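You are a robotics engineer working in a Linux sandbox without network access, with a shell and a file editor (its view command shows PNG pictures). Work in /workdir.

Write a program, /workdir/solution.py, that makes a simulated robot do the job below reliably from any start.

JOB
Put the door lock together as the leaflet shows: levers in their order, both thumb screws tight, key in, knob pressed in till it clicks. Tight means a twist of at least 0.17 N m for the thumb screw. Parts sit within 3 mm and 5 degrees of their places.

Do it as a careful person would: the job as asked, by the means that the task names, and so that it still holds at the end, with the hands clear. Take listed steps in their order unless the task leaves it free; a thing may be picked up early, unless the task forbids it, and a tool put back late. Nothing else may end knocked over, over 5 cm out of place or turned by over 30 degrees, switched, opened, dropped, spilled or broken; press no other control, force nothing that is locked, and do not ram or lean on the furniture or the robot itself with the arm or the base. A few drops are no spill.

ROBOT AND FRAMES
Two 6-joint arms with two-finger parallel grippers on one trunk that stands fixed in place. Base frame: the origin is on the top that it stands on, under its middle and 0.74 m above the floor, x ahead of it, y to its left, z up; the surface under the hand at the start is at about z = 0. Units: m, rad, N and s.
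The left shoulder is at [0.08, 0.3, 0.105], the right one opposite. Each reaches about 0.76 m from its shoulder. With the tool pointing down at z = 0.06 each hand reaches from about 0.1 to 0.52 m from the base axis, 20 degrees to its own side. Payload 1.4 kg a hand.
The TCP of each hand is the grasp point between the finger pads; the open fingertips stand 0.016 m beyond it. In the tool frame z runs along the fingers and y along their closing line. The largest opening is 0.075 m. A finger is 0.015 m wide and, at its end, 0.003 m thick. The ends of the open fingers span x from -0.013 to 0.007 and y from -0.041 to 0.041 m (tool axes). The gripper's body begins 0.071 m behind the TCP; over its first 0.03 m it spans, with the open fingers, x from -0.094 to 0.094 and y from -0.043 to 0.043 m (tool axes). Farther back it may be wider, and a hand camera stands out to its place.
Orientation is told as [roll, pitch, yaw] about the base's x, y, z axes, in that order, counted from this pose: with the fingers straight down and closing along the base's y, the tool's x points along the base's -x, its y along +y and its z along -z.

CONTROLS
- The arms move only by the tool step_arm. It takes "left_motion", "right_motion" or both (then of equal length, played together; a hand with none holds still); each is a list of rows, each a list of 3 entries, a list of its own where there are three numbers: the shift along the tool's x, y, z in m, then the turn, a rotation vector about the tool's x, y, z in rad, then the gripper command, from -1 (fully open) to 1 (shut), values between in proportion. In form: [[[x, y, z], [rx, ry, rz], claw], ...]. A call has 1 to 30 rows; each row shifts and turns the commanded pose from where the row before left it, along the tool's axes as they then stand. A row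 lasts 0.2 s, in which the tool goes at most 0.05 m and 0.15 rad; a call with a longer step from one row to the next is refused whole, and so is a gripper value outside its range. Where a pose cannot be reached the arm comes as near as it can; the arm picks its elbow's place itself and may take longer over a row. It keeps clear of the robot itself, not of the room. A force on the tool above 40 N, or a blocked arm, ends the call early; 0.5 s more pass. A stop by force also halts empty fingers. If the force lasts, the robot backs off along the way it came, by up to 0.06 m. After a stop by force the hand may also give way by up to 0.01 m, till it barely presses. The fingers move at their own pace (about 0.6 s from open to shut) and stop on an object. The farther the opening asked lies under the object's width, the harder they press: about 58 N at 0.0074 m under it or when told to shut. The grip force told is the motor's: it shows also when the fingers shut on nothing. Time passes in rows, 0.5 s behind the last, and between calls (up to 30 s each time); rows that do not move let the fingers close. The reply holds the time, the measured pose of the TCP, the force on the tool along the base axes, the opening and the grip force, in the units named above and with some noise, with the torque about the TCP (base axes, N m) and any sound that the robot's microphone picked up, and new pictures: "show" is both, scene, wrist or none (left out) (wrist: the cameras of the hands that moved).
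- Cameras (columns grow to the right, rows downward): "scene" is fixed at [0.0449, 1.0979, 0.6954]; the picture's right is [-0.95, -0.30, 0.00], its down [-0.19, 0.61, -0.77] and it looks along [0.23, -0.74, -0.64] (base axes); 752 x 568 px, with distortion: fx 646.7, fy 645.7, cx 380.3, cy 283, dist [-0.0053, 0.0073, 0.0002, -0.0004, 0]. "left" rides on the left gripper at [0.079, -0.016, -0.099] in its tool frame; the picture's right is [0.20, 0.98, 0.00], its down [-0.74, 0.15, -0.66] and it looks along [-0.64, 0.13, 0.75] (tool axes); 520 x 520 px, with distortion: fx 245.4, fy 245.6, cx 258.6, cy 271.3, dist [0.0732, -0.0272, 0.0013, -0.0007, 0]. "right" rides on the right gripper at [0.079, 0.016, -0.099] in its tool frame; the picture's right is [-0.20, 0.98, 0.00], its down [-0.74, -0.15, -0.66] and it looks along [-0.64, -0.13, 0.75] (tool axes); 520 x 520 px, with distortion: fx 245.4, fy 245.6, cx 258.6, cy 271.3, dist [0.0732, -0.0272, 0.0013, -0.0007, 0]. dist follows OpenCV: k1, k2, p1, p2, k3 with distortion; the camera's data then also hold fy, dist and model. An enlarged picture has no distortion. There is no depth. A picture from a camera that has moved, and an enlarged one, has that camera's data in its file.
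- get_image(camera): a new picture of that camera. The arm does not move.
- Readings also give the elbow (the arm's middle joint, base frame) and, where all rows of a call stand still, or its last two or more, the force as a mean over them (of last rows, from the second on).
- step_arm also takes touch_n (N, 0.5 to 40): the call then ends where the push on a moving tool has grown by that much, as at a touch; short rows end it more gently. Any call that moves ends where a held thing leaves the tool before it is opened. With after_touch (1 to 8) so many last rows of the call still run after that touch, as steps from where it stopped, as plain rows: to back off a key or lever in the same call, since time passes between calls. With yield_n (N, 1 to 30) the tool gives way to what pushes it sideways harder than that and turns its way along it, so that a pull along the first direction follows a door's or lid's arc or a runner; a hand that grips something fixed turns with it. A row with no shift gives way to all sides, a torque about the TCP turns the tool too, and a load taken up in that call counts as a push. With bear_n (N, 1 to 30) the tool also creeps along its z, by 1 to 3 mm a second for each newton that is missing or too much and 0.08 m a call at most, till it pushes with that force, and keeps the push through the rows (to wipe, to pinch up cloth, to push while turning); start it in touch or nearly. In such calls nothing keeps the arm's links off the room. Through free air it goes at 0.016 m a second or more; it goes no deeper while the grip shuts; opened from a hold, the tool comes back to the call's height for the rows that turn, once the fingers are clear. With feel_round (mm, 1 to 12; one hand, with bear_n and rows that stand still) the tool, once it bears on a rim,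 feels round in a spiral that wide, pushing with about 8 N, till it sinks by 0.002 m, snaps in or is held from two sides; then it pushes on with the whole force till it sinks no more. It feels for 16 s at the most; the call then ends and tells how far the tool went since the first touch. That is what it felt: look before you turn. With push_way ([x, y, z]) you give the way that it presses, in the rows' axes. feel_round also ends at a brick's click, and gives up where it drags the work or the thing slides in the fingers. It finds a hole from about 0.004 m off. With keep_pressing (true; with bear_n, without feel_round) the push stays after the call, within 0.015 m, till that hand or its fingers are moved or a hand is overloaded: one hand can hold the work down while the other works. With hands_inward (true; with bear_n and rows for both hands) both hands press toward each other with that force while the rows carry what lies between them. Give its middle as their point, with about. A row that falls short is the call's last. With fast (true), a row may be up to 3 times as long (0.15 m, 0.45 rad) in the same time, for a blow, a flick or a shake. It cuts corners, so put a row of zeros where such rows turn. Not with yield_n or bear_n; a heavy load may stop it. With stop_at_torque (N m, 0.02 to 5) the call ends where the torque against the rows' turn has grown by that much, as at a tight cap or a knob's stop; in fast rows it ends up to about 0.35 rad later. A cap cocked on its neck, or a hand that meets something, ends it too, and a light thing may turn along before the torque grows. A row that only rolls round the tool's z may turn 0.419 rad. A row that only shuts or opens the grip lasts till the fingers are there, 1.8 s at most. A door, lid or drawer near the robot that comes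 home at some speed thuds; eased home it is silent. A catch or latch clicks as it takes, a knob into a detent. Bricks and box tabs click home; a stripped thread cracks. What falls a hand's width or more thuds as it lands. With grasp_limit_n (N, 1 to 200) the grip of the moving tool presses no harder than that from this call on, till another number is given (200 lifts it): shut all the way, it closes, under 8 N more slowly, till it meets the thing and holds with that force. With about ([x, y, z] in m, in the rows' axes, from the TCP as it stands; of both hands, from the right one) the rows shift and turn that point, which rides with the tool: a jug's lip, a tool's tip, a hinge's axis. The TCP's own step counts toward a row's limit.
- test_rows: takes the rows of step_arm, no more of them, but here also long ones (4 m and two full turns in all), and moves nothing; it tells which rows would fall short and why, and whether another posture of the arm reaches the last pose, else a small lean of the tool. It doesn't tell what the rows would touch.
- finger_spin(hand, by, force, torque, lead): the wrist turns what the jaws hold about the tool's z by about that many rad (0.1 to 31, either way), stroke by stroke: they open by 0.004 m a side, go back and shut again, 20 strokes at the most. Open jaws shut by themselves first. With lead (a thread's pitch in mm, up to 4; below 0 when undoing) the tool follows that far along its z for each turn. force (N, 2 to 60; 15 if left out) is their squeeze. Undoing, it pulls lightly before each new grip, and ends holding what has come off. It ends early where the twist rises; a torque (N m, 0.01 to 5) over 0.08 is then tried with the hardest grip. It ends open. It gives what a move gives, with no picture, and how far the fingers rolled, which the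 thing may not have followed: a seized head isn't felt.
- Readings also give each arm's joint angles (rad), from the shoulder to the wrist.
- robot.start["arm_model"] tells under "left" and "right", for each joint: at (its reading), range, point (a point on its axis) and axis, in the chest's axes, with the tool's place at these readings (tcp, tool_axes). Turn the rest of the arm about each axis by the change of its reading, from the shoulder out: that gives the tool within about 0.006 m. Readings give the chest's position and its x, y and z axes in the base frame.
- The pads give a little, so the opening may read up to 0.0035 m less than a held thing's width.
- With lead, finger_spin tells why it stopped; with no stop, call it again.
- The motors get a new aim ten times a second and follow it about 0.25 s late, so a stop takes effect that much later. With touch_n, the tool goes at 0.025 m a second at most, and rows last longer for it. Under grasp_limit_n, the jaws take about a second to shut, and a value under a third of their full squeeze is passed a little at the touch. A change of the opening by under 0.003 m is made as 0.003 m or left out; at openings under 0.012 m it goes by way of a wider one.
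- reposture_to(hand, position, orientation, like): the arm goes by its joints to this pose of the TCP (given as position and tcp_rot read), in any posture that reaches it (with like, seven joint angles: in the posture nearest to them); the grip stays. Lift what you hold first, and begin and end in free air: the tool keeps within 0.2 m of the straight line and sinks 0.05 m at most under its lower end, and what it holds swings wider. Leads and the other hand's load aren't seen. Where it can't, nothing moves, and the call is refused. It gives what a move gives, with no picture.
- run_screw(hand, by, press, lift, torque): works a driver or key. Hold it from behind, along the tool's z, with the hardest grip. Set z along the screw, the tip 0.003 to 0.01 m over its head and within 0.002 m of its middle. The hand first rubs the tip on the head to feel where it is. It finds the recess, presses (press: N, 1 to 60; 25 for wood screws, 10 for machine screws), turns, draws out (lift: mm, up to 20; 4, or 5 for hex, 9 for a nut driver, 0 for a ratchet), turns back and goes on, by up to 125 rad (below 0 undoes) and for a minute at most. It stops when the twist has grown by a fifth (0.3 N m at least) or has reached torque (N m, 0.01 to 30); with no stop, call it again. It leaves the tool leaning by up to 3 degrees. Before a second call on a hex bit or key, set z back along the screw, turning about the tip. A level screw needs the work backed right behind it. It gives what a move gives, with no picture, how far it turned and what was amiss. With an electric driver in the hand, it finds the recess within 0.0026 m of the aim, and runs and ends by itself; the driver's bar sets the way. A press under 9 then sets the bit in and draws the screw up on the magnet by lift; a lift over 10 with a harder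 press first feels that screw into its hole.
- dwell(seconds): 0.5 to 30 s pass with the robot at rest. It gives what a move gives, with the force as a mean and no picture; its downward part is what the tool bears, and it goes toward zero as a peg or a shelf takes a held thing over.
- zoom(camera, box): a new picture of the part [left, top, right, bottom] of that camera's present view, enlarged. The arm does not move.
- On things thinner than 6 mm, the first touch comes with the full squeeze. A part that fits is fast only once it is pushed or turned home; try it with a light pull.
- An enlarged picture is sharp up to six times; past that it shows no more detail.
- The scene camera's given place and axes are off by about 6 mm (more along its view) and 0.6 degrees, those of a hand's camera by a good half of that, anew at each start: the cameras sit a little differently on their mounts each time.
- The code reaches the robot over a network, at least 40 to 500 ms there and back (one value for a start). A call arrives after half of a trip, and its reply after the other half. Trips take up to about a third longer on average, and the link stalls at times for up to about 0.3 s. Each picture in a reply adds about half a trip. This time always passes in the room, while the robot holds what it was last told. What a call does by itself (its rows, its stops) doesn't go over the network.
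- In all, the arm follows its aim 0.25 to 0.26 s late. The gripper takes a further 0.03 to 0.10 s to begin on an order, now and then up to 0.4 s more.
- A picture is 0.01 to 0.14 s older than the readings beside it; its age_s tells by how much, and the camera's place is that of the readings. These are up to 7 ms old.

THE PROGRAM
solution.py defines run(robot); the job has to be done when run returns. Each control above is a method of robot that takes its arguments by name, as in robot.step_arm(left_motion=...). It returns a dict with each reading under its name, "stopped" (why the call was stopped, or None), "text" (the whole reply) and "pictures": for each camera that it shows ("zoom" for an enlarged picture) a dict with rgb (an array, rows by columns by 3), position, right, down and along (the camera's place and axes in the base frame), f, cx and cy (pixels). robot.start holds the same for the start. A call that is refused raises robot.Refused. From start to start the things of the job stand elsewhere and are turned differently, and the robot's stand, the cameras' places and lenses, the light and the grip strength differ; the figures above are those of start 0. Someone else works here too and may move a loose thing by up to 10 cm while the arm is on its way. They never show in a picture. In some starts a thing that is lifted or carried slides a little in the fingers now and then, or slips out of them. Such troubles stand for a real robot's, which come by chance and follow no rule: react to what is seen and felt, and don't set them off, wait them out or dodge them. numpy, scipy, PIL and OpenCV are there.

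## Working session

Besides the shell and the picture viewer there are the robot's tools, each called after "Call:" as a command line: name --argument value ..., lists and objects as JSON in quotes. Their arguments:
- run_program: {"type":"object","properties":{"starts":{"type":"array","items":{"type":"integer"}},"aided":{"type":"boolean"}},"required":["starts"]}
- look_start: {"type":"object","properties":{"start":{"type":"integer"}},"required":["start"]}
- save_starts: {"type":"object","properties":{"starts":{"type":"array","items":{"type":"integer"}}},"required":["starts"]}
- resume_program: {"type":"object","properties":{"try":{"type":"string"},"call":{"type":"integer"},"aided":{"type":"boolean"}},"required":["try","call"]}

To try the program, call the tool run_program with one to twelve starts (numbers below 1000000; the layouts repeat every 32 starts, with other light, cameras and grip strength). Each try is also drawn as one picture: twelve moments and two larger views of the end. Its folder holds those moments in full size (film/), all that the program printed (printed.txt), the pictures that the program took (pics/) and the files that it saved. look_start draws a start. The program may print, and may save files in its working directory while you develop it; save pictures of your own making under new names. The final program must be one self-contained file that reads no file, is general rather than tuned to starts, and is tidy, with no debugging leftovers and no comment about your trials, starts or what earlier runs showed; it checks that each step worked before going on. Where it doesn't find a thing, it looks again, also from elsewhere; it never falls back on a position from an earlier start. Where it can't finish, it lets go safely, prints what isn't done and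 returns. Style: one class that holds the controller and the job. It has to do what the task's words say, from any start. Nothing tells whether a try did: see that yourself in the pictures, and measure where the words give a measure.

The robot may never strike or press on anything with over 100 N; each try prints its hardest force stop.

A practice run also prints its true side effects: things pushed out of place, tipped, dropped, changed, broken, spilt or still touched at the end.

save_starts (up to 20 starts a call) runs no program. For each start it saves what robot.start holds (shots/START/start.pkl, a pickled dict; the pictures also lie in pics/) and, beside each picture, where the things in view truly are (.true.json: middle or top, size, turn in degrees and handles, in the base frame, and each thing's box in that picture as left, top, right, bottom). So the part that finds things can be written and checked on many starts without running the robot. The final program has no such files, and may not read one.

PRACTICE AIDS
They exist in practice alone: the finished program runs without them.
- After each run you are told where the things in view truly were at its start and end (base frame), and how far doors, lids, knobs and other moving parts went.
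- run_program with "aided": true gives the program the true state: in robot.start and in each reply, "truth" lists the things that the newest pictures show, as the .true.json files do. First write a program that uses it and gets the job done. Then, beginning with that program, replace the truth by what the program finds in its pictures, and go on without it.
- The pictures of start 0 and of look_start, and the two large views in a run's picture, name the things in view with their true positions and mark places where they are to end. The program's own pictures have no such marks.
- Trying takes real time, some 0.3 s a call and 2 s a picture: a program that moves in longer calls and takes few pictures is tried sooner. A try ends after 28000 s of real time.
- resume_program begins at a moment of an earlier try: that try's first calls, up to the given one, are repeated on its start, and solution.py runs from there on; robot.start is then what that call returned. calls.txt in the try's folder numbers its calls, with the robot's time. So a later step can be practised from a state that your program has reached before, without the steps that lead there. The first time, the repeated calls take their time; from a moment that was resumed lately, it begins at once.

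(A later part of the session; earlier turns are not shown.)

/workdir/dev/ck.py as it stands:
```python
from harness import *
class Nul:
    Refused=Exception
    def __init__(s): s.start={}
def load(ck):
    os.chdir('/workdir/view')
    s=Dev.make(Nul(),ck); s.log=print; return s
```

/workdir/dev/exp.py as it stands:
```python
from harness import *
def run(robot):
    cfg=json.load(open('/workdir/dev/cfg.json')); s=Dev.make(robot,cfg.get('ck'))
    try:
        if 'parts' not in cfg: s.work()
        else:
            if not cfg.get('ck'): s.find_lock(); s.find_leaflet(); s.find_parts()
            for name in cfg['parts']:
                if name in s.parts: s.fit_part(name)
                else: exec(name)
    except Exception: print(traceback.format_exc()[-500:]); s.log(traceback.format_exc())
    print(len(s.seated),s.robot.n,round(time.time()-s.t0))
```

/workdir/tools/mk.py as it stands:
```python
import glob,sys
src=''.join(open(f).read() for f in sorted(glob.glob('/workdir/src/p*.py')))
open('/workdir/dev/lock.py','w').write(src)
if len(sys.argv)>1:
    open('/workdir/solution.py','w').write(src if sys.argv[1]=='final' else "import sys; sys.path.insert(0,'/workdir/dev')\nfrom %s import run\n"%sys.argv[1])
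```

```bash
cd /workdir; ls runs | tail -8; cat solution.py; cat dev/cfg.json; wc -l src/*.py
```

```text
035_start81
035_start94
036_start65
036_start69
037_start96
037_start98
038_start106
038_start109
import sys; sys.path.insert(0,'/workdir/dev')
from exp import run
{}
    90 src/p0_head.py
   197 src/p1_shapes.py
   184 src/p2_parts.py
   184 src/p3_vision.py
   298 src/p4_ctrl.py
   387 src/p5_see.py
   463 src/p6_work.py
   106 src/p7_job.py
  1909 total
```

```bash
cd /workdir; python tools/mk.py exp; cat tools/t_plan.py; timeout 500 python tools/t_plan.py runs/038_start106/ck_key.pkl knob
```

```text
import sys; sys.path.insert(0,'/workdir/dev')
from ck import *
s=load('/workdir/'+sys.argv[1]); s.keep=lambda *a:0; s.limits[2,0]=STRETCHED; s.allowed=lambda p:True
for n in sys.argv[2:]:
    print(pp(s.things[n][1])); s.plan(n,0)
[-392.3    9.9    3.2   31.3   68.5  -39.1]
PLAN knob 0 STAGE at [-352.4  -41.3   28.3] tip [ 8.4  1.5 64.2] w 46.0+10 lean 11/10 goal [-300.  -40.    4.   57.   57.  -76.] 5s
```

```bash
cd /workdir; timeout 500 python tools/t_plan.py runs/035_start94/ck_cover.pkl "first screw" "second screw"; grep -h "PLAN knob" runs/038_start106/log.txt runs/038_start109/log.txt runs/037_start9*/log.txt; sed -n 1,175p src/p6_work.py
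```

```text
[-227.7 -180.2    1.    57.5   82.8  -78.3]
PLAN first screw 0 final at [-225.7 -205.2   10.6] tip [-3.2 -0.  15.6] w 22.7+14 lean 36/54 goal [-58.  -2.  19.   0.   0. -45.] 2s
[-115.  -179.3  -11.7   -0.3    0.1   99.5]
PLAN second screw 0 final at [-116.9 -178.7   18.2] tip [ 0.6  0.  14. ] w 22.7+14 lean 9/9 goal [52.  2. 19.  0.  0.  0.] 2s
PLAN knob 0 STAGE at [-352.4  -41.3   28.3] tip [ 8.4  1.5 64.2] w 46.0+10 lean 11/10 goal [-335. -100.    4.  -19.   71.   26.] 4s
PLAN knob 0 final at [-276.6  -65.9   30.6] tip [-5.3 -0.  59.7] w 46.0+14 lean 37/36 goal [-20.  26.   6.  -0.  -0. -90.] 1s
PLAN knob 0 STAGE at [-310.1    1.6   25.8] tip [ 3.   0.  25.5] w 9.0+14 lean 7/8 goal [-335. -100.    4.  -19.   71.   26.] 6s
PLAN knob 0 final at [-276.1  -65.9   30.7] tip [-5.3 -0.  59.7] w 46.0+14 lean 37/36 goal [-20.  26.   6.  -0.  -0. -90.] 1s
PLAN knob 0 final at [-319.9  -24.2   29. ] tip [-4.1 -3.4 59.7] w 46.0+14 lean 40/36 goal [-20.  26.   6.   0.   0. 180.] 1s
PLAN knob 0 STAGE at [-375.   -34.8   29.1] tip [ 9.  0. 67.] w 46.0+10 lean 16/17 goal [-305. -100.    4.  -19.   71.   26.] 5s
PLAN knob 0 final at [-247.3  -66.1   30.8] tip [-5.3 -0.  59.7] w 46.0+14 lean 37/36 goal [-20.  26.   6.  -0.  -0. -90.] 1s

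    # ------------------------------------------------------------ choosing a grip

    def rate(self, name, tools, openings, rise):
        """What it costs to have the tool at a part in these poses, with these openings, and to come there from so far above."""
        cost = np.full(tools.shape[:-2], np.inf)
        openings = np.round(openings + np.zeros(cost.shape), 3)
        live = np.flatnonzero((tools[..., 2, 2] < -0.25) & (np.abs(tools[..., 2, 1]) < 0.45) & (tools[..., 2, 3] > TABLE))
        if len(live):
            tools, openings = tools.reshape(-1, 4, 4)[live], openings.ravel()[live]
            q, reached = self.solve(tools, margin=0.06)
            above, high = self.solve(pose(rise * Z) @ tools, q)
            room = np.zeros(len(live))
            for opening in np.unique(openings[reached & high]):
                some = reached & high & (openings == opening)
                room[some] = self.clearance(q[some], opening, [name], 0.005)
            edge = np.minimum(np.minimum(q, above) - self.limits[:, 0], self.limits[:, 1] - np.maximum(q, above))
            strain = np.sum(np.maximum(1 - edge / 0.3, 0) ** 2, -1) + (lean_of(tools) / 0.45) ** 2
            strain += (np.maximum(0.02 - self.elbow_room(q), 0) / 0.01) ** 2 + (np.maximum(2 * STRETCHED - q[:, 2], 0) / 0.15) ** 2
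            cost.ravel()[live] = np.where(room > 0.4 * MM, strain + 2.5 * MM / np.maximum(room, 0.4 * MM) + (tools[:, 2, 1] / 0.15) ** 2, np.inf)
        return cost

    def takings(self, name, place, onward):
        """For each grip, the best way to take a part from a pose: its cost, the tool's pose and the jaws' slack.
        Where room is short, the jaws come down narrower, aslant, off the middle or less deep."""
        part = self.parts[name]
        tools, extra = (place @ part.turns)[:, None] @ part.grips, 0
        if len(part.turns) == 1:
            skews = pose(TIP * Z) @ spun(np.outer((0, -9, 9, -18, 18), X) * DEG) @ pose(-TIP * Z)
            tools = pose(np.outer((0, 1, 1, 2, 2), Z) * 1.5 * MM)[:, None] @ tools @ skews[:, None]
            extra = np.array([0, 1.5, 1.5, 3, 3])[:, None]
        elif name == 'knob':  # the jaws square up its spindle, however it has rolled
            rolls = np.arange(0, 360, 18)
            tools = (place @ spun(np.outer(rolls, Z) * DEG))[:, None] @ part.grips
            extra = np.where((rolls % 90 > 0)[:, None] & (part.widths > 0.02), np.inf, 0)
        each = np.arange(len(part.grips))
        best = NS(cost=np.full(len(each), np.inf), tool=tools[0].copy(), slack=np.zeros(len(each)))
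        tight = [(10, side * aside, up, price) for aside, up, price in ((4, 0, 3), (4.5, 1.5, 5), (6, 1.5, 8), (8, 2, 12)) for side in (1, -1)]
        for slack, aside, up, price in [(14, 0, 0, 0), (6, 0, 0, 1.5)] + tight:
            if (best.cost + onward).min() > price + 5:
                tried = pose(up * MM * Z) @ tools @ pose(aside * MM * Y)
                gaps = (slack,) if aside else (slack, 2)  # the jaws need room to close, too
                costs = np.max([self.rate(name, tried, part.widths + gap * MM, 0.025) for gap in gaps], 0) + extra + price
                gain = costs.min(0) < best.cost
                best.cost[gain], best.tool[gain] = costs.min(0)[gain], tried[costs.argmin(0), each][gain]
                best.slack[gain] = slack * MM
        return best

    def screening(self, q, point):
        """From 0 to 1, how surely the arm at these joint angles hides a point from the scene camera."""
        tool, _, joints = self.arm(q)
        links = [np.linspace(joints[:, i], joints[:, i + 1], 7, axis=1) for i in range(1, 5)]
        hand = carry(tool, np.array([(-44, 0, -130), (-60, 0, -85), (-20, 0, -85), (-15, 0, -50)]) * MM)
        way = unit(carry(self.stand, self.robot.start['pictures']['scene']['position']) - point)
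        return np.interp(norm(np.cross(np.hstack(links + [hand]) - point, way)).min(1), (0.035, 0.06), (1, 0))

    def settings(self, name):
        """For each grip, the best way to let a part go in the lock: its cost and the part's pose."""
        part = self.parts[name]
        drops = np.array([0, 1.5, 3, 5] if name == 'spring' or 'lever' in name else [0]) * MM
        rise = pose(part.proud * Z * ('screw' in name))
        places = (pose(np.outer(drops, Z))[:, None] @ part.seat @ part.turns[::1 + len(part.turns) // 48]).reshape(-1, 4, 4)
        tools = rise @ places[:, None] @ part.grips
        costs = self.rate(name, tools, part.widths + self.berth(), self.entry(name, part.seat) + 0.008)
        costs += np.repeat(drops / 0.004, len(places) // len(drops))[:, None]
        costs += (np.maximum(lean_of(tools) - 40 * DEG, 0) / (7 * DEG)) ** 2  # a wrist that leans far cannot push straight down
        if name == 'knob' or 'screw' in name:
            aslant = np.isfinite(costs) & (lean_of(tools) > ASLANT)
            costs[aslant] += 6 * self.screening(self.solve(tools[aslant])[0], part.seat[:3, 3] + 0.01 * Z)
        return costs.min(0), places[costs.argmin(0)]

    def berth(self):
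        """How much the jaws open to let a part go in the lock."""
        return 0.014 if 'cover' in self.seated else 0.005

    def entry(self, name, place):
        """How far above a pose a part is clear of everything."""
        heights = np.arange(0, 0.06, MM)
        near = self.room(carry(pose(np.outer(heights, Z)) @ place, self.parts[name].shape.skin), [name], 0.005).min(1) < 4.2 * MM
        return heights[near].max(initial=2 * MM) - MM

    def stages(self, name, rests):
        """Poses on a free spot of the board in which a part lies in one of these ways."""
        part, places = self.parts[name], []
        spots = np.mgrid[-0.36:0.37:0.015, -0.14:0.15:0.015, 0.003:0.004].reshape(3, -1).T
        free = [distance(shape, carry(inv(place), spots), part.shape.size / 2 + 0.035)
                for shape, place in self.known(name) if shape is not self.fixed[1][0]]
        free = np.minimum(np.min(free, 0), ((0.4, 0.19) - np.abs(spots[:, :2])).min(1))
        handy = np.abs(norm(spots - self.foot[:3, 3]) - 0.33) / 5 + norm(spots) / 40
        spot = spots[np.argmax(free - handy)] * (1, 1, 0)
        for rest in rests:
            place = pose(spot - np.r_[(rest @ part.shape.middle)[:2], (part.shape.tree.data @ rest[2]).min() - 1.25 * MM], rest)
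            places += list(nudged(place, np.outer(np.arange(0, 360, 30) * DEG, np.eye(6)[5]), spot))
        return np.array(places)

    def plan(self, name, failures):
        """How to take a part and where to let it go: in the lock, or first on the board if no one grip serves for both.
        After failures other grips get their turn. Gives None if the hand cannot take the part."""
        part, place = self.parts[name], self.things[name][1]
        setting, goals = self.settings(name)
        ways = self.takings(name, place, setting)
        taking, tools = ways.cost + self.chance.random(len(ways.cost)) * 3 * failures, ways.tool
        final = (ways.cost + setting + part.costs).min() < 14
        if not final:
            stages = self.stages(name, part.steady)
            between = self.rate(name, stages[:, None] @ part.grips, part.widths + 0.01, 0.025) + part.costs / 2
            onward = setting
            for _ in range(2):
                costs = between + (between + onward).min(1, keepdims=True) + 6
                onward = np.minimum(setting, costs.min(0))
            final = (taking + setting).min() <= (taking + costs.min(0)).min()
            if not final:
                setting, goals = costs.min(0), stages[costs.argmin(0)]
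        total = taking + setting + part.costs
        for best in np.argsort(total)[:min(np.isfinite(total).sum(), 25)]:
            if self.allowed(np.array([self.above(tools[best], rise) for rise in (0.045, 0.02, 0)])):
                miss = twist_to(place @ part.turns @ part.grips[best], tools[best], tools[best, :3, 3])
                return NS(name=name, place=place @ part.turns[norm(miss * (9, 9, 9, 1, 1, 1)).argmin()], tool=tools[best], index=best,
                          slack=ways.slack[best], goal=goals[best], final=final, clear=part.clear * max(1 - 0.1 * failures, 0.7))
        return None

    # ------------------------------------------------------------ taking and placing

    def shift(self, goal, pace=0.004, free=True):
        """Move the tool straight to a pose."""
        return self.glide(self.line_to(goal), pace, free)

    def settle(self, goal):
        """Move the tool straight to a pose in free air and bring it to rest exactly there."""
        self.shift(goal)
        for _ in range(3):
            self.shake(self.solve(goal, self.q)[0])
            if norm((self.tool() - goal)[:3, 3]) < 2 * MM:
                break

    def lift(self, rise):
        """Draw the hand straight up by a vector, making up for the sag under a load."""
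        goal = pose(rise) @ self.tool()
        for _ in range(3):
            self.glide(self.solve(pose(np.outer(np.arange(1, 6) / 5, (goal - self.tool())[:3, 3])) @ self.tool(), self.q, firm=0.3)[0], 0.005)
            if (goal - self.tool())[2, 3] < 4 * MM:
                break

    def above(self, tool, rise):
        """Joint angles with the tool so far above a pose, leaning if it must."""
        return self.solve(pose(rise * Z) @ tool, self.solve(tool)[0], firm=0.2, margin=0.05)[0]

    def resight(self, view, name, expected, prior, others):
        """The fit of a part near an expected pose; `prior` holds the doubts in mm and degrees."""
        part = self.parts[name]
        shown = coiled(view, expected[:3, 3]) if name == 'spring' else view
        return self.track(shown, part.shape, expected, *prior, others)

    def grasp(self, plan):
        """Close the jaws on a part as planned, looking on the way down. Tells whether they hold it."""
        name, part = plan.name, self.parts[plan.name]
        place, tool, pad = plan.place, plan.tool, (TIP - 0.005) * Z
        grip, width = inv(part.grips[plan.index]), part.widths[plan.index]
        self.opening, self.clicked = min(width + plan.slack, WIDE), False
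        if not self.travel(self.above(tool, 0.045)):
            return False
        self.anchor(self.look(place[:3, 3], 0.2))
        for rise in (0.014, 0.006):
            view = self.look(carry(place, part.shape.middle), part.shape.size / 2 + 0.025)
            fit = self.resight(view, name, place, ((3, 3, 0.1 if name == 'spring' else 1.5), (2, 2, 3)), self.in_the_way(view, name))
            if fit.score < plan.clear:
                return False
            tool = nudged(tool, twist_to(place, fit.pose, carry(tool, pad)) * (1, 1, 1, 0, 0, 1), carry(tool, pad))
            place = fit.pose
            self.note(name, place)
            self.settle(pose(rise * Z) @ tool)
        self.shift(tool, 0.003, False)
        lying = inv(self.tool()) @ place
        self.set_fingers(0)
        if not self.gripping(width):
```

Call:
run_program --starts '[99,102,104,107]'

```text
start 99: the program ran to its end; ended at 2191 s after 977 calls; force stops 0; side effects: none; picture: runs/039_start99/film.png
truly, at the start (base frame, m): latch bolt middle [0.179, 0.366, 0.022], turned -91.0 degrees; spindle follower middle [0.381, 0.662, 0.014], turned -60.0 degrees; coil spring middle [0.243, 0.369, 0.018], turned -93.0 degrees; dead bolt middle [0.263, 0.497, 0.022], turned 132.0 degrees; brass lock lever middle [0.31, 0.064, 0.023], turned -90.0 degrees; copper lock lever middle [0.2, 0.064, 0.023], turned -90.0 degrees; blued lock lever middle [0.255, 0.064, 0.023], turned -90.0 degrees; lock cover middle [0.425, 0.035, 0.03], turned -90.0 degrees; door key middle [0.205, 0.198, 0.05], turned -90.0 degrees; thumb screw middle [0.109, 0.165, 0.013], turned 108.0 degrees; thumb screw middle [0.325, -0.021, 0.025], turned 134.0 degrees; door knob middle [0.314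, 0.618, 0.027], turned -4.0 degrees; lock case middle [0.33, 0.25, 0.026], turned -90.0 degrees; lock parts board middle [0.33, 0.25, 0.026], turned -90.0 degrees; striped cloth middle [0.626, -0.116, 0.026], its own corners [[0.558, -0.107, 0.001], [0.621, -0.235, 0.001], [0.604, -0.209, 0.057], [0.653, 0.046, 0.001]], 18% lying open; door lock leaflet middle [0.607, 0.54, 0.133], turned -92.0 degrees
truly, at the end (base frame, m): latch bolt middle [0.356, 0.225, 0.029], turned -90.0 degrees; dead bolt middle [0.307, 0.224, 0.029], turned -89.0 degrees; lock cover middle [0.329, 0.25, 0.045], turned -90.0 degrees; door key middle [0.289, 0.258, 0.053], turned -90.0 degrees; thumb screw middle [0.332, 0.198, 0.043], turned 93.0 degrees; thumb screw middle [0.328, 0.308, 0.043], turned 179.0 degrees; door knob middle [0.355, 0.27, 0.059], turned 89.0 degrees; lock case middle [0.33, 0.25, 0.026], turned -90.0 degrees; lock parts board middle [0.33, 0.25, 0.026], turned -90.0 degrees; striped cloth middle [0.626, -0.116, 0.026], its own corners [[0.558, -0.107, 0.001], [0.621, -0.235, 0.001], [0.604, -0.209, 0.057], [0.653, 0.046, 0.001]], 18% lying open; door lock leaflet middle [0.607, 0.54, 0.133], turned -92.0 degrees
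The lock is put together.
12 977 3675

start 102: the program ran to its end; ended at 2171 s after 989 calls; force stops 0; side effects: none; picture: runs/039_start102/film.png
truly, at the start (base frame, m): latch bolt middle [0.441, 0.377, 0.022], turned 75.0 degrees; spindle follower middle [0.175, 0.403, 0.026], turned -144.0 degrees; coil spring middle [0.245, 0.252, 0.018], turned 82.0 degrees; dead bolt middle [0.245, 0.57, 0.022], turned 178.0 degrees; brass lock lever middle [0.31, 0.064, 0.023], turned -90.0 degrees; copper lock lever middle [0.2, 0.064, 0.023], turned -90.0 degrees; blued lock lever middle [0.255, 0.064, 0.023], turned -90.0 degrees; lock cover middle [0.425, 0.035, 0.03], turned -90.0 degrees; door key middle [0.205, 0.198, 0.05], turned -90.0 degrees; thumb screw middle [0.439, 0.212, 0.025], turned 172.0 degrees; thumb screw middle [0.283, 0.43, 0.025], turned 18.0 degrees; door knob middle [0.345, 0.632, 0.028], turned 146.0 degrees; striped cloth middle [0.626, -0.116, 0.026], its own corners [[0.558, -0.107, 0.001], [0.621, -0.235, 0.001], [0.604, -0.209, 0.057], [0.653, 0.046, 0.001]], 18% lying open; lock case middle [0.33, 0.25, 0.026], turned -90.0 degrees; lock parts board middle [0.33, 0.25, 0.026], turned -90.0 degrees; door lock leaflet middle [0.606, 0.547, 0.133], turned -89.0 degrees
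truly, at the end (base frame, m): latch bolt middle [0.356, 0.226, 0.029], turned -90.0 degrees; dead bolt middle [0.308, 0.223, 0.029], turned -90.0 degrees; lock cover middle [0.329, 0.25, 0.045], turned -90.0 degrees; door key middle [0.288, 0.258, 0.053], turned -91.0 degrees; thumb screw middle [0.328, 0.308, 0.043], turned 1.0 degrees; thumb screw middle [0.332, 0.198, 0.044], turned -179.0 degrees; door knob middle [0.355, 0.27, 0.059], turned 178.0 degrees; striped cloth middle [0.626, -0.116, 0.026], its own corners [[0.558, -0.107, 0.001], [0.621, -0.235, 0.001], [0.604, -0.209, 0.057], [0.653, 0.046, 0.001]], 18% lying open; lock case middle [0.33, 0.25, 0.026], turned -90.0 degrees; lock parts board middle [0.33, 0.25, 0.026], turned -90.0 degrees; door lock leaflet middle [0.606, 0.547, 0.133], turned -89.0 degrees
The lock is put together.
12 989 3616

start 104: the program ran to its end; ended at 2648 s after 1346 calls; force stops 0; side effects: none; picture: runs/039_start104/film.png
truly, at the start (base frame, m): latch bolt middle [0.433, 0.479, 0.022], turned -105.0 degrees; spindle follower middle [0.172, 0.396, 0.026], turned 164.0 degrees; coil spring middle [0.392, 0.361, 0.018], turned -62.0 degrees; dead bolt middle [0.445, 0.263, 0.022], turned -64.0 degrees; brass lock lever middle [0.31, 0.064, 0.023], turned -90.0 degrees; copper lock lever middle [0.2, 0.064, 0.023], turned -90.0 degrees; blued lock lever middle [0.255, 0.064, 0.023], turned -90.0 degrees; lock cover middle [0.425, 0.035, 0.03], turned -90.0 degrees; thumb screw middle [0.194, 0.534, 0.025], turned -35.0 degrees; thumb screw middle [0.329, 0.437, 0.025], turned -133.0 degrees; door knob middle [0.308, 0.603, 0.027], turned 91.0 degrees; lock case middle [0.33,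 0.25, 0.026], turned -90.0 degrees; lock parts board middle [0.33, 0.25, 0.026], turned -90.0 degrees; striped cloth middle [0.626, -0.116, 0.026], its own corners [[0.558, -0.107, 0.001], [0.621, -0.235, 0.001], [0.604, -0.209, 0.057], [0.653, 0.046, 0.001]], 18% lying open; door lock leaflet middle [0.608, 0.564, 0.133], turned -91.0 degrees
truly, at the end (base frame, m): latch bolt middle [0.355, 0.227, 0.029], turned -89.0 degrees; coil spring middle [0.355, 0.309, 0.025], turned 88.0 degrees; dead bolt middle [0.308, 0.223, 0.029], turned -90.0 degrees; lock cover middle [0.329, 0.251, 0.045], turned -90.0 degrees; door key middle [0.288, 0.256, 0.053], turned -90.0 degrees; thumb screw middle [0.328, 0.308, 0.043], turned 118.0 degrees; thumb screw middle [0.332, 0.198, 0.043], turned 20.0 degrees; door knob middle [0.355, 0.271, 0.059], turned 177.0 degrees; lock case middle [0.33, 0.25, 0.026], turned -90.0 degrees; lock parts board middle [0.33, 0.25, 0.026], turned -90.0 degrees; striped cloth middle [0.626, -0.116, 0.026], its own corners [[0.558, -0.107, 0.001], [0.621, -0.235, 0.001], [0.604, -0.209, 0.057], [0.653, 0.046, 0.001]], 18% lying open; door lock leaflet middle [0.608, 0.564, 0.133], turned -91.0 degrees
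The lock is put together.
12 1346 4839

start 107: the program ran to its end; ended at 2625 s after 1235 calls; force stops 0; side effects: none; picture: runs/039_start107/film.png
truly, at the start (base frame, m): latch bolt middle [0.485, 0.495, 0.022], turned -90.0 degrees; spindle follower middle [0.403, 0.522, 0.026], turned -111.0 degrees; coil spring middle [0.458, 0.198, 0.018], turned -160.0 degrees; dead bolt middle [0.212, 0.444, 0.021], turned 111.0 degrees; brass lock lever middle [0.36, 0.064, 0.023], turned -90.0 degrees; copper lock lever middle [0.25, 0.064, 0.023], turned -90.0 degrees; blued lock lever middle [0.305, 0.064, 0.023], turned -90.0 degrees; lock cover middle [0.475, 0.035, 0.03], turned -90.0 degrees; door key middle [0.255, 0.198, 0.05], turned -90.0 degrees; thumb screw middle [0.395, 0.473, 0.025], turned -91.0 degrees; thumb screw middle [0.345, 0.541, 0.025], turned 12.0 degrees; door knob middle [0.343, 0.604, 0.027], turned 98.0 degrees; striped cloth middle [0.676, -0.116, 0.026], its own corners [[0.608, -0.107, 0.001], [0.671, -0.235, 0.001], [0.654, -0.209, 0.057], [0.703, 0.046, 0.001]], 18% lying open; lock case middle [0.38, 0.25, 0.026], turned -90.0 degrees; lock parts board middle [0.38, 0.25, 0.026], turned -90.0 degrees
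truly, at the end (base frame, m): latch bolt middle [0.406, 0.226, 0.029], turned -90.0 degrees; dead bolt middle [0.359, 0.224, 0.029], turned -90.0 degrees; lock cover middle [0.38, 0.25, 0.045], turned -90.0 degrees; door key middle [0.339, 0.256, 0.053], turned -91.0 degrees; thumb screw middle [0.378, 0.308, 0.043], turned 86.0 degrees; thumb screw middle [0.382, 0.198, 0.043], turned -29.0 degrees; door knob middle [0.406, 0.27, 0.059], turned -179.0 degrees; striped cloth middle [0.676, -0.116, 0.026], its own corners [[0.608, -0.107, 0.001], [0.671, -0.235, 0.001], [0.654, -0.209, 0.057], [0.703, 0.046, 0.001]], 18% lying open; lock case middle [0.38, 0.25, 0.026], turned -90.0 degrees; lock parts board middle [0.38, 0.25, 0.026], turned -90.0 degrees
The lock is put together.
12 1235 5458
```

```bash
cd /workdir; cat tools/sm.sh; for r in 99 102 104 107; do echo "== $r"; bash tools/sm.sh 039_start$r | cut -c1-170; done
```

```text
#!/bin/bash
# short summary of a run's log
grep -E "PLAN|TAKE -> F|SITS.*False|INSERT -> F|FIND|FOUND|checkpoint|TRAVEL|TIGHT|PRESS|STOP|heard|STRAI|out of reach|Error" /workdir/runs/$1/log.txt | sed -E 's/ \{.step.*//; s/ goal \[[^]]*\]//; s/ +/ /g' | cut -c1-150 | uniq -c | sed -E 's/^ +1 //'
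== 99
== checkpoint lock call 13 t 37 real 38
FIND all
FOUND; missing []
== checkpoint found call 108 t 360 real 497
PLAN latch bolt 0 final at [ -97.9 -151.7 21.6] tip [22. 0. 6.] w 7.6+6 lean 18/18 9s
== checkpoint latch bolt call 169 t 460 real 623
PLAN follower 0 final at [-409.8 51.9 19.7] tip [ 0. 0. 16.5] w 17.9+14 lean 1/0 3s
== checkpoint follower call 219 t 557 real 739
PLAN spring 0 final at [-116.8 -86.9 19.1] tip [ 1.8 0. -0.3] w 11.0+14 lean 8/9 17s
== checkpoint spring call 271 t 646 real 863
PLAN dead bolt 0 STAGE at [-273.5 -87.2 20.7] tip [32. 0. 6.] w 23.8+14 lean 1/0 8s
PLAN dead bolt 0 final at [-228.2 -96.3 25.7] tip [43.7 0.5 8.5] w 37.2+14 lean 9/9 1s
== checkpoint dead bolt call 365 t 820 real 1096
PLAN brass lever 0 final at [167.9 -19.9 23.8] tip [-18. 0. -1.5] w 22.0+14 lean 0/0 1s
== checkpoint brass lever call 412 t 897 real 1213
PLAN copper lever 0 final at [ 168.3 -130.2 23.6] tip [-18. 0. -1.5] w 22.0+14 lean 0/0 1s
== checkpoint copper lever call 471 t 993 real 1353
PLAN blue lever 0 final at [167.8 -75.3 23.8] tip [-18. 0. -1.5] w 22.0+14 lean 0/0 1s
== checkpoint blue lever call 516 t 1070 real 1448
PLAN cover 0 final at [194.2 120.2 33.8] tip [-19.5 26.4 5. ] w 29.6+14 lean 9/9 0s
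== checkpoint cover call 566 t 1162 real 1558
PLAN first screw 0 final at [270.8 -4.7 30. ] tip [ 0. 0. 14.] w 22.7+14 lean 0/0 2s
== checkpoint first screw call 612 t 1244 real 1657
PLAN second screw 0 final at [ 86.2 -220.8 17.7] tip [ 0. 0. 14.] w 22.7+14 lean 1/0 4s
== checkpoint second screw call 659 t 1322 real 1777
TIGHTEN first screw True
== checkpoint tight first screw call 744 t 1629 real 2386
TIGHTEN second screw True
== checkpoint tight second screw call 821 t 1913 real 3091
PLAN key 0 final at [ 51.2 -124.9 69.8] tip [ 0. 0. 54.] w 4.8+14 lean 4/0 0s
== checkpoint key call 888 t 2021 real 3307
PLAN knob 0 final at [-371.6 -45.5 28.3] tip [-5.3 -0. 59.7] w 46.0+14 lean 38/36 4s
== checkpoint knob call 960 t 2155 real 3602
 [973] step 4 z115.2 F[ 1.2 2.3 19.6] T-0.01 gap11.3 g0 heard: snap
PRESS knob True
== 102
== checkpoint lock call 12 t 36 real 38
FIND all
FOUND; missing []
== checkpoint found call 103 t 356 real 504
PLAN latch bolt 0 final at [-140.4 114.9 22.6] tip [14. 0. 6.] w 7.6+14 lean 0/0 1s
== checkpoint latch bolt call 157 t 456 real 624
PLAN follower 0 final at [-151. -157.9 32.5] tip [ 0. 0. 16.5] w 17.9+14 lean 1/0 6s
== checkpoint follower call 211 t 539 real 746
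PLAN spring 0 final at [ -0.9 -84.9 18.8] tip [1.8 0. 0. ] w 11.0+14 lean 1/0 11s
== checkpoint spring call 258 t 624 real 867
PLAN dead bolt 0 STAGE at [-321.8 -116.8 21.3] tip [32. 0. 6.] w 23.8+14 lean 0/0 7s
PLAN dead bolt 0 final at [-256.9 -97.2 26.2] tip [43.7 0.5 8.5] w 37.2+14 lean 9/9 1s
== checkpoint dead bolt call 342 t 778 real 1070
PLAN brass lever 0 final at [167.9 -19.7 23.5] tip [-18. 0. -1.5] w 22.0+14 lean 0/0 1s
== checkpoint brass lever call 398 t 870 real 1204
PLAN copper lever 0 final at [ 167.8 -129.4 23. ] tip [-18. 0. -1.5] w 22.0+14 lean 0/0 1s
== checkpoint copper lever call 448 t 946 real 1322
PLAN blue lever 0 final at [167.9 -75.3 24.1] tip [-18. 0. -1.5] w 22.0+14 lean 0/0 1s
== checkpoint blue lever call 499 t 1025 real 1444
PLAN cover 0 final at [193.6 120.8 32.7] tip [-19.5 26.4 5. ] w 29.6+14 lean 9/9 0s
== checkpoint cover call 565 t 1140 real 1588
PLAN first screw 0 final at [ 37.6 108.8 30.4] tip [ 0. 0. 14.] w 22.7+14 lean 0/0 3s
== checkpoint first screw call 607 t 1217 real 1679
PLAN second screw 0 final at [-180.9 -47.1 30.8] tip [ 0. 0. 14.] w 22.7+14 lean 1/0 3s
== checkpoint second screw call 659 t 1310 real 1830
TIGHTEN first screw True
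== checkpoint tight first screw call 738 t 1586 real 2355
TIGHTEN second screw True
== checkpoint tight second screw call 816 t 1858 real 3003
PLAN key 0 final at [ 51.2 -125.8 69.8] tip [ 0. 0. 54.] w 4.8+14 lean 4/0 0s
== checkpoint key call 878 t 1953 real 3210
PLAN knob 0 STAGE at [-385.2 0.3 26. ] tip [ 3. 0. 25.5] w 9.0+14 lean 11/8 6s
PLAN knob 0 final at [-277.9 -65.4 31.2] tip [-5.3 -0. 59.7] w 46.0+14 lean 38/36 1s
== checkpoint knob call 971 t 2134 real 3559
 [986] step 4 z115.0 F[ 0.4 0.5 19.9] T0.02 gap11.9 g0 heard: snap
PRESS knob True
== 104
== checkpoint lock call 12 t 34 real 36
FIND all
FOUND; missing []
== checkpoint found call 100 t 344 real 505
PLAN latch bolt 0 final at [-209.3 97.1 19.2] tip [22. 0. 3.] w 7.6+14 lean 0/0 1s
== checkpoint latch bolt call 152 t 434 real 610
PLAN follower 0 final at [-147.7 -162.8 27.9] tip [ 0. 0. 12.] w 17.9+14 lean 0/0 5s
== checkpoint follower call 197 t 497 real 697
PLAN spring 0 final at [-112. 60.6 19.8] tip [ 1.8 0. -0.3] w 11.0+14 lean 5/9 10s
== checkpoint spring call 239 t 570 real 810
PLAN dead bolt 0 final at [ 27.6 132.1 24.3] tip [43.7 0.5 8.5] w 37.2+14 lean 10/9 1s
TAKE -> False gap 51.0
FIND ['dead bolt']
FOUND; missing []
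== checkpoint refound call 250 t 591 real 841
PLAN dead bolt 1 final at [ -1.9 141. 24.7] tip [43.7 0.5 8.5] w 37.2+14 lean 9/9 1s
== checkpoint dead bolt call 332 t 711 real 1012
PLAN brass lever 0 final at [168.2 -20.4 23. ] tip [-18. 0. -1.5] w 22.0+14 lean 1/0 1s
== checkpoint brass lever call 383 t 786 real 1119
PLAN copper lever 0 final at [ 167.1 -129.5 23.1] tip [-18. 0. -1.5] w 22.0+14 lean 1/0 1s
== checkpoint copper lever call 436 t 860 real 1246
PLAN blue lever 0 final at [168.5 -74.8 24.2] tip [-18. 0. -1.5] w 22.0+14 lean 0/0 1s
== checkpoint blue lever call 483 t 928 real 1340
PLAN cover 0 final at [193.1 119.8 33. ] tip [-19.5 26.4 5. ] w 29.6+14 lean 9/9 0s
== checkpoint cover call 540 t 1015 real 1470
PLAN first screw 0 final at [-286.3 -136.1 29.9] tip [ 0. 0. 14.] w 22.7+14 lean 1/0 2s
== checkpoint first screw call 591 t 1096 real 1581
PLAN second screw 0 final at [-188. -1. 29.7] tip [ 0. 0. 14.] w 22.7+14 lean 0/0 2s
== checkpoint second screw call 641 t 1177 real 1689
TIGHTEN first screw True
== checkpoint tight first screw call 723 t 1455 real 2201
TIGHTEN second screw True
== checkpoint tight second screw call 801 t 1720 real 2881
PLAN key 0 final at [ 51.1 -124.6 69.8] tip [ 0. 0. 54.] w 4.8+14 lean 4/0 0s
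== checkpoint key call 934 t 1891 real 3500
PLAN knob 0 STAGE at [-369.8 -27.3 24.9] tip [ 3. 0. 25.5] w 9.0+14 lean 20/8 5s
TAKE -> False gap 23.0
FIND ['knob']
FOUND; missing []
== checkpoint refound call 959 t 1945 real 3566
PLAN knob 1 STAGE at [-368.9 -12. 25.7] tip [ 3. 0. 25.5] w 9.0+10 lean 10/8 5s
TAKE -> False gap 19.0
FIND ['knob']
FOUND; missing []
== checkpoint refound call 981 t 1992 real 3651
PLAN knob 2 STAGE at [-365.8 -11.3 26.9] tip [ 3. 0. 25.5] w 9.0+10 lean 10/8 5s
TAKE -> False gap 19.0
FIND ['knob']
FOUND; missing []
== checkpoint refound call 1069 t 2171 real 3929
PLAN knob 3 STAGE at [-366.9 -11.8 25.8] tip [ 3. 0. 25.5] w 9.0+10 lean 11/8 5s
TAKE -> False gap 19.0
FIND ['knob']
FOUND; missing []
== checkpoint refound call 1191 t 2413 real 4290
PLAN knob 4 STAGE at [-364.7 -12.1 27.1] tip [ 3. 0. 25.5] w 9.0+10 lean 12/8 5s
PLAN knob 4 final at [-278.6 -65.8 30.8] tip [ 1.1 6.3 60.6] w 46.0+14 lean 30/45 1s
== checkpoint knob call 1329 t 2618 real 4779
 [1343] step 4 z115.1 F[-0.3 -0.1 17.7] T-0.04 gap12.1 g0 heard: snap
PRESS knob True
== 107
== checkpoint lock call 14 t 43 real 45
FIND all
FOUND; missing []
== checkpoint found call 129 t 437 real 587
PLAN latch bolt 0 final at [-233.2 105.6 22.3] tip [14. 0. 6.] w 7.6+14 lean 1/0 1s
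== checkpoint latch bolt call 191 t 553 real 710
PLAN follower 0 final at [-270. 21.3 27.3] tip [-0.6 -0. 12. ] w 17.9+14 lean 5/9 3s
== checkpoint follower call 240 t 643 real 829
PLAN spring 0 final at [51.4 78. 19. ] tip [-1.8 -0. 0. ] w 11.0+14 lean 0/0 8s
== checkpoint spring call 303 t 756 real 999
PLAN dead bolt 0 STAGE at [-235.5 -187.3 19.8] tip [43.7 0.5 8.5] w 37.2+14 lean 11/9 7s
PLAN dead bolt 0 final at [-229.6 -57.5 25.8] tip [43.7 0.5 8.5] w 37.2+14 lean 9/9 1s
== checkpoint dead bolt call 377 t 900 real 1187
PLAN brass lever 0 final at [167.6 -19.9 23. ] tip [-18. 0. -1.5] w 22.0+14 lean 0/0 1s
== checkpoint brass lever call 428 t 983 real 1313
PLAN copper lever 0 final at [ 169.7 -130.6 22.9] tip [-18. 0. -1.5] w 22.0+14 lean 0/0 1s
== checkpoint copper lever call 487 t 1075 real 1444
PLAN blue lever 0 final at [167.7 -75.4 24.2] tip [-18. 0. -1.5] w 22.0+14 lean 0/0 1s
== checkpoint blue lever call 537 t 1159 real 1543
PLAN cover 0 final at [192.6 121.1 33.3] tip [-19.4 25.9 5. ] w 29.6+14 lean 9/9 0s
== checkpoint cover call 667 t 1380 real 2044
PLAN first screw 0 final at [-225.3 14.7 30.6] tip [ 0. 0. 14.] w 22.7+14 lean 1/0 2s
== checkpoint first screw call 768 t 1544 real 2418
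PLAN second screw 0 final at [-294.1 -35.2 30.3] tip [ 0. 0. 14.] w 22.7+14 lean 0/0 2s
== checkpoint second screw call 815 t 1621 real 2572
TIGHTEN first screw True
== checkpoint tight first screw call 903 t 1942 real 3439
TIGHTEN second screw True
== checkpoint tight second screw call 981 t 2224 real 4171
PLAN key 0 final at [ 51. -124.2 69.8] tip [ 0. 0. 54.] w 4.8+14 lean 4/0 0s
== checkpoint key call 1147 t 2470 real 5106
PLAN knob 0 final at [-326.2 -34.3 30.2] tip [ 5.3 0. 59.7] w 46.0+6 lean 38/36 2s
== checkpoint knob call 1219 t 2592 real 5392
 [1232] step 4 z114.0 F[-2. 0.5 17.4] T0.01 gap12.2 g0 heard: snap
PRESS knob True
```

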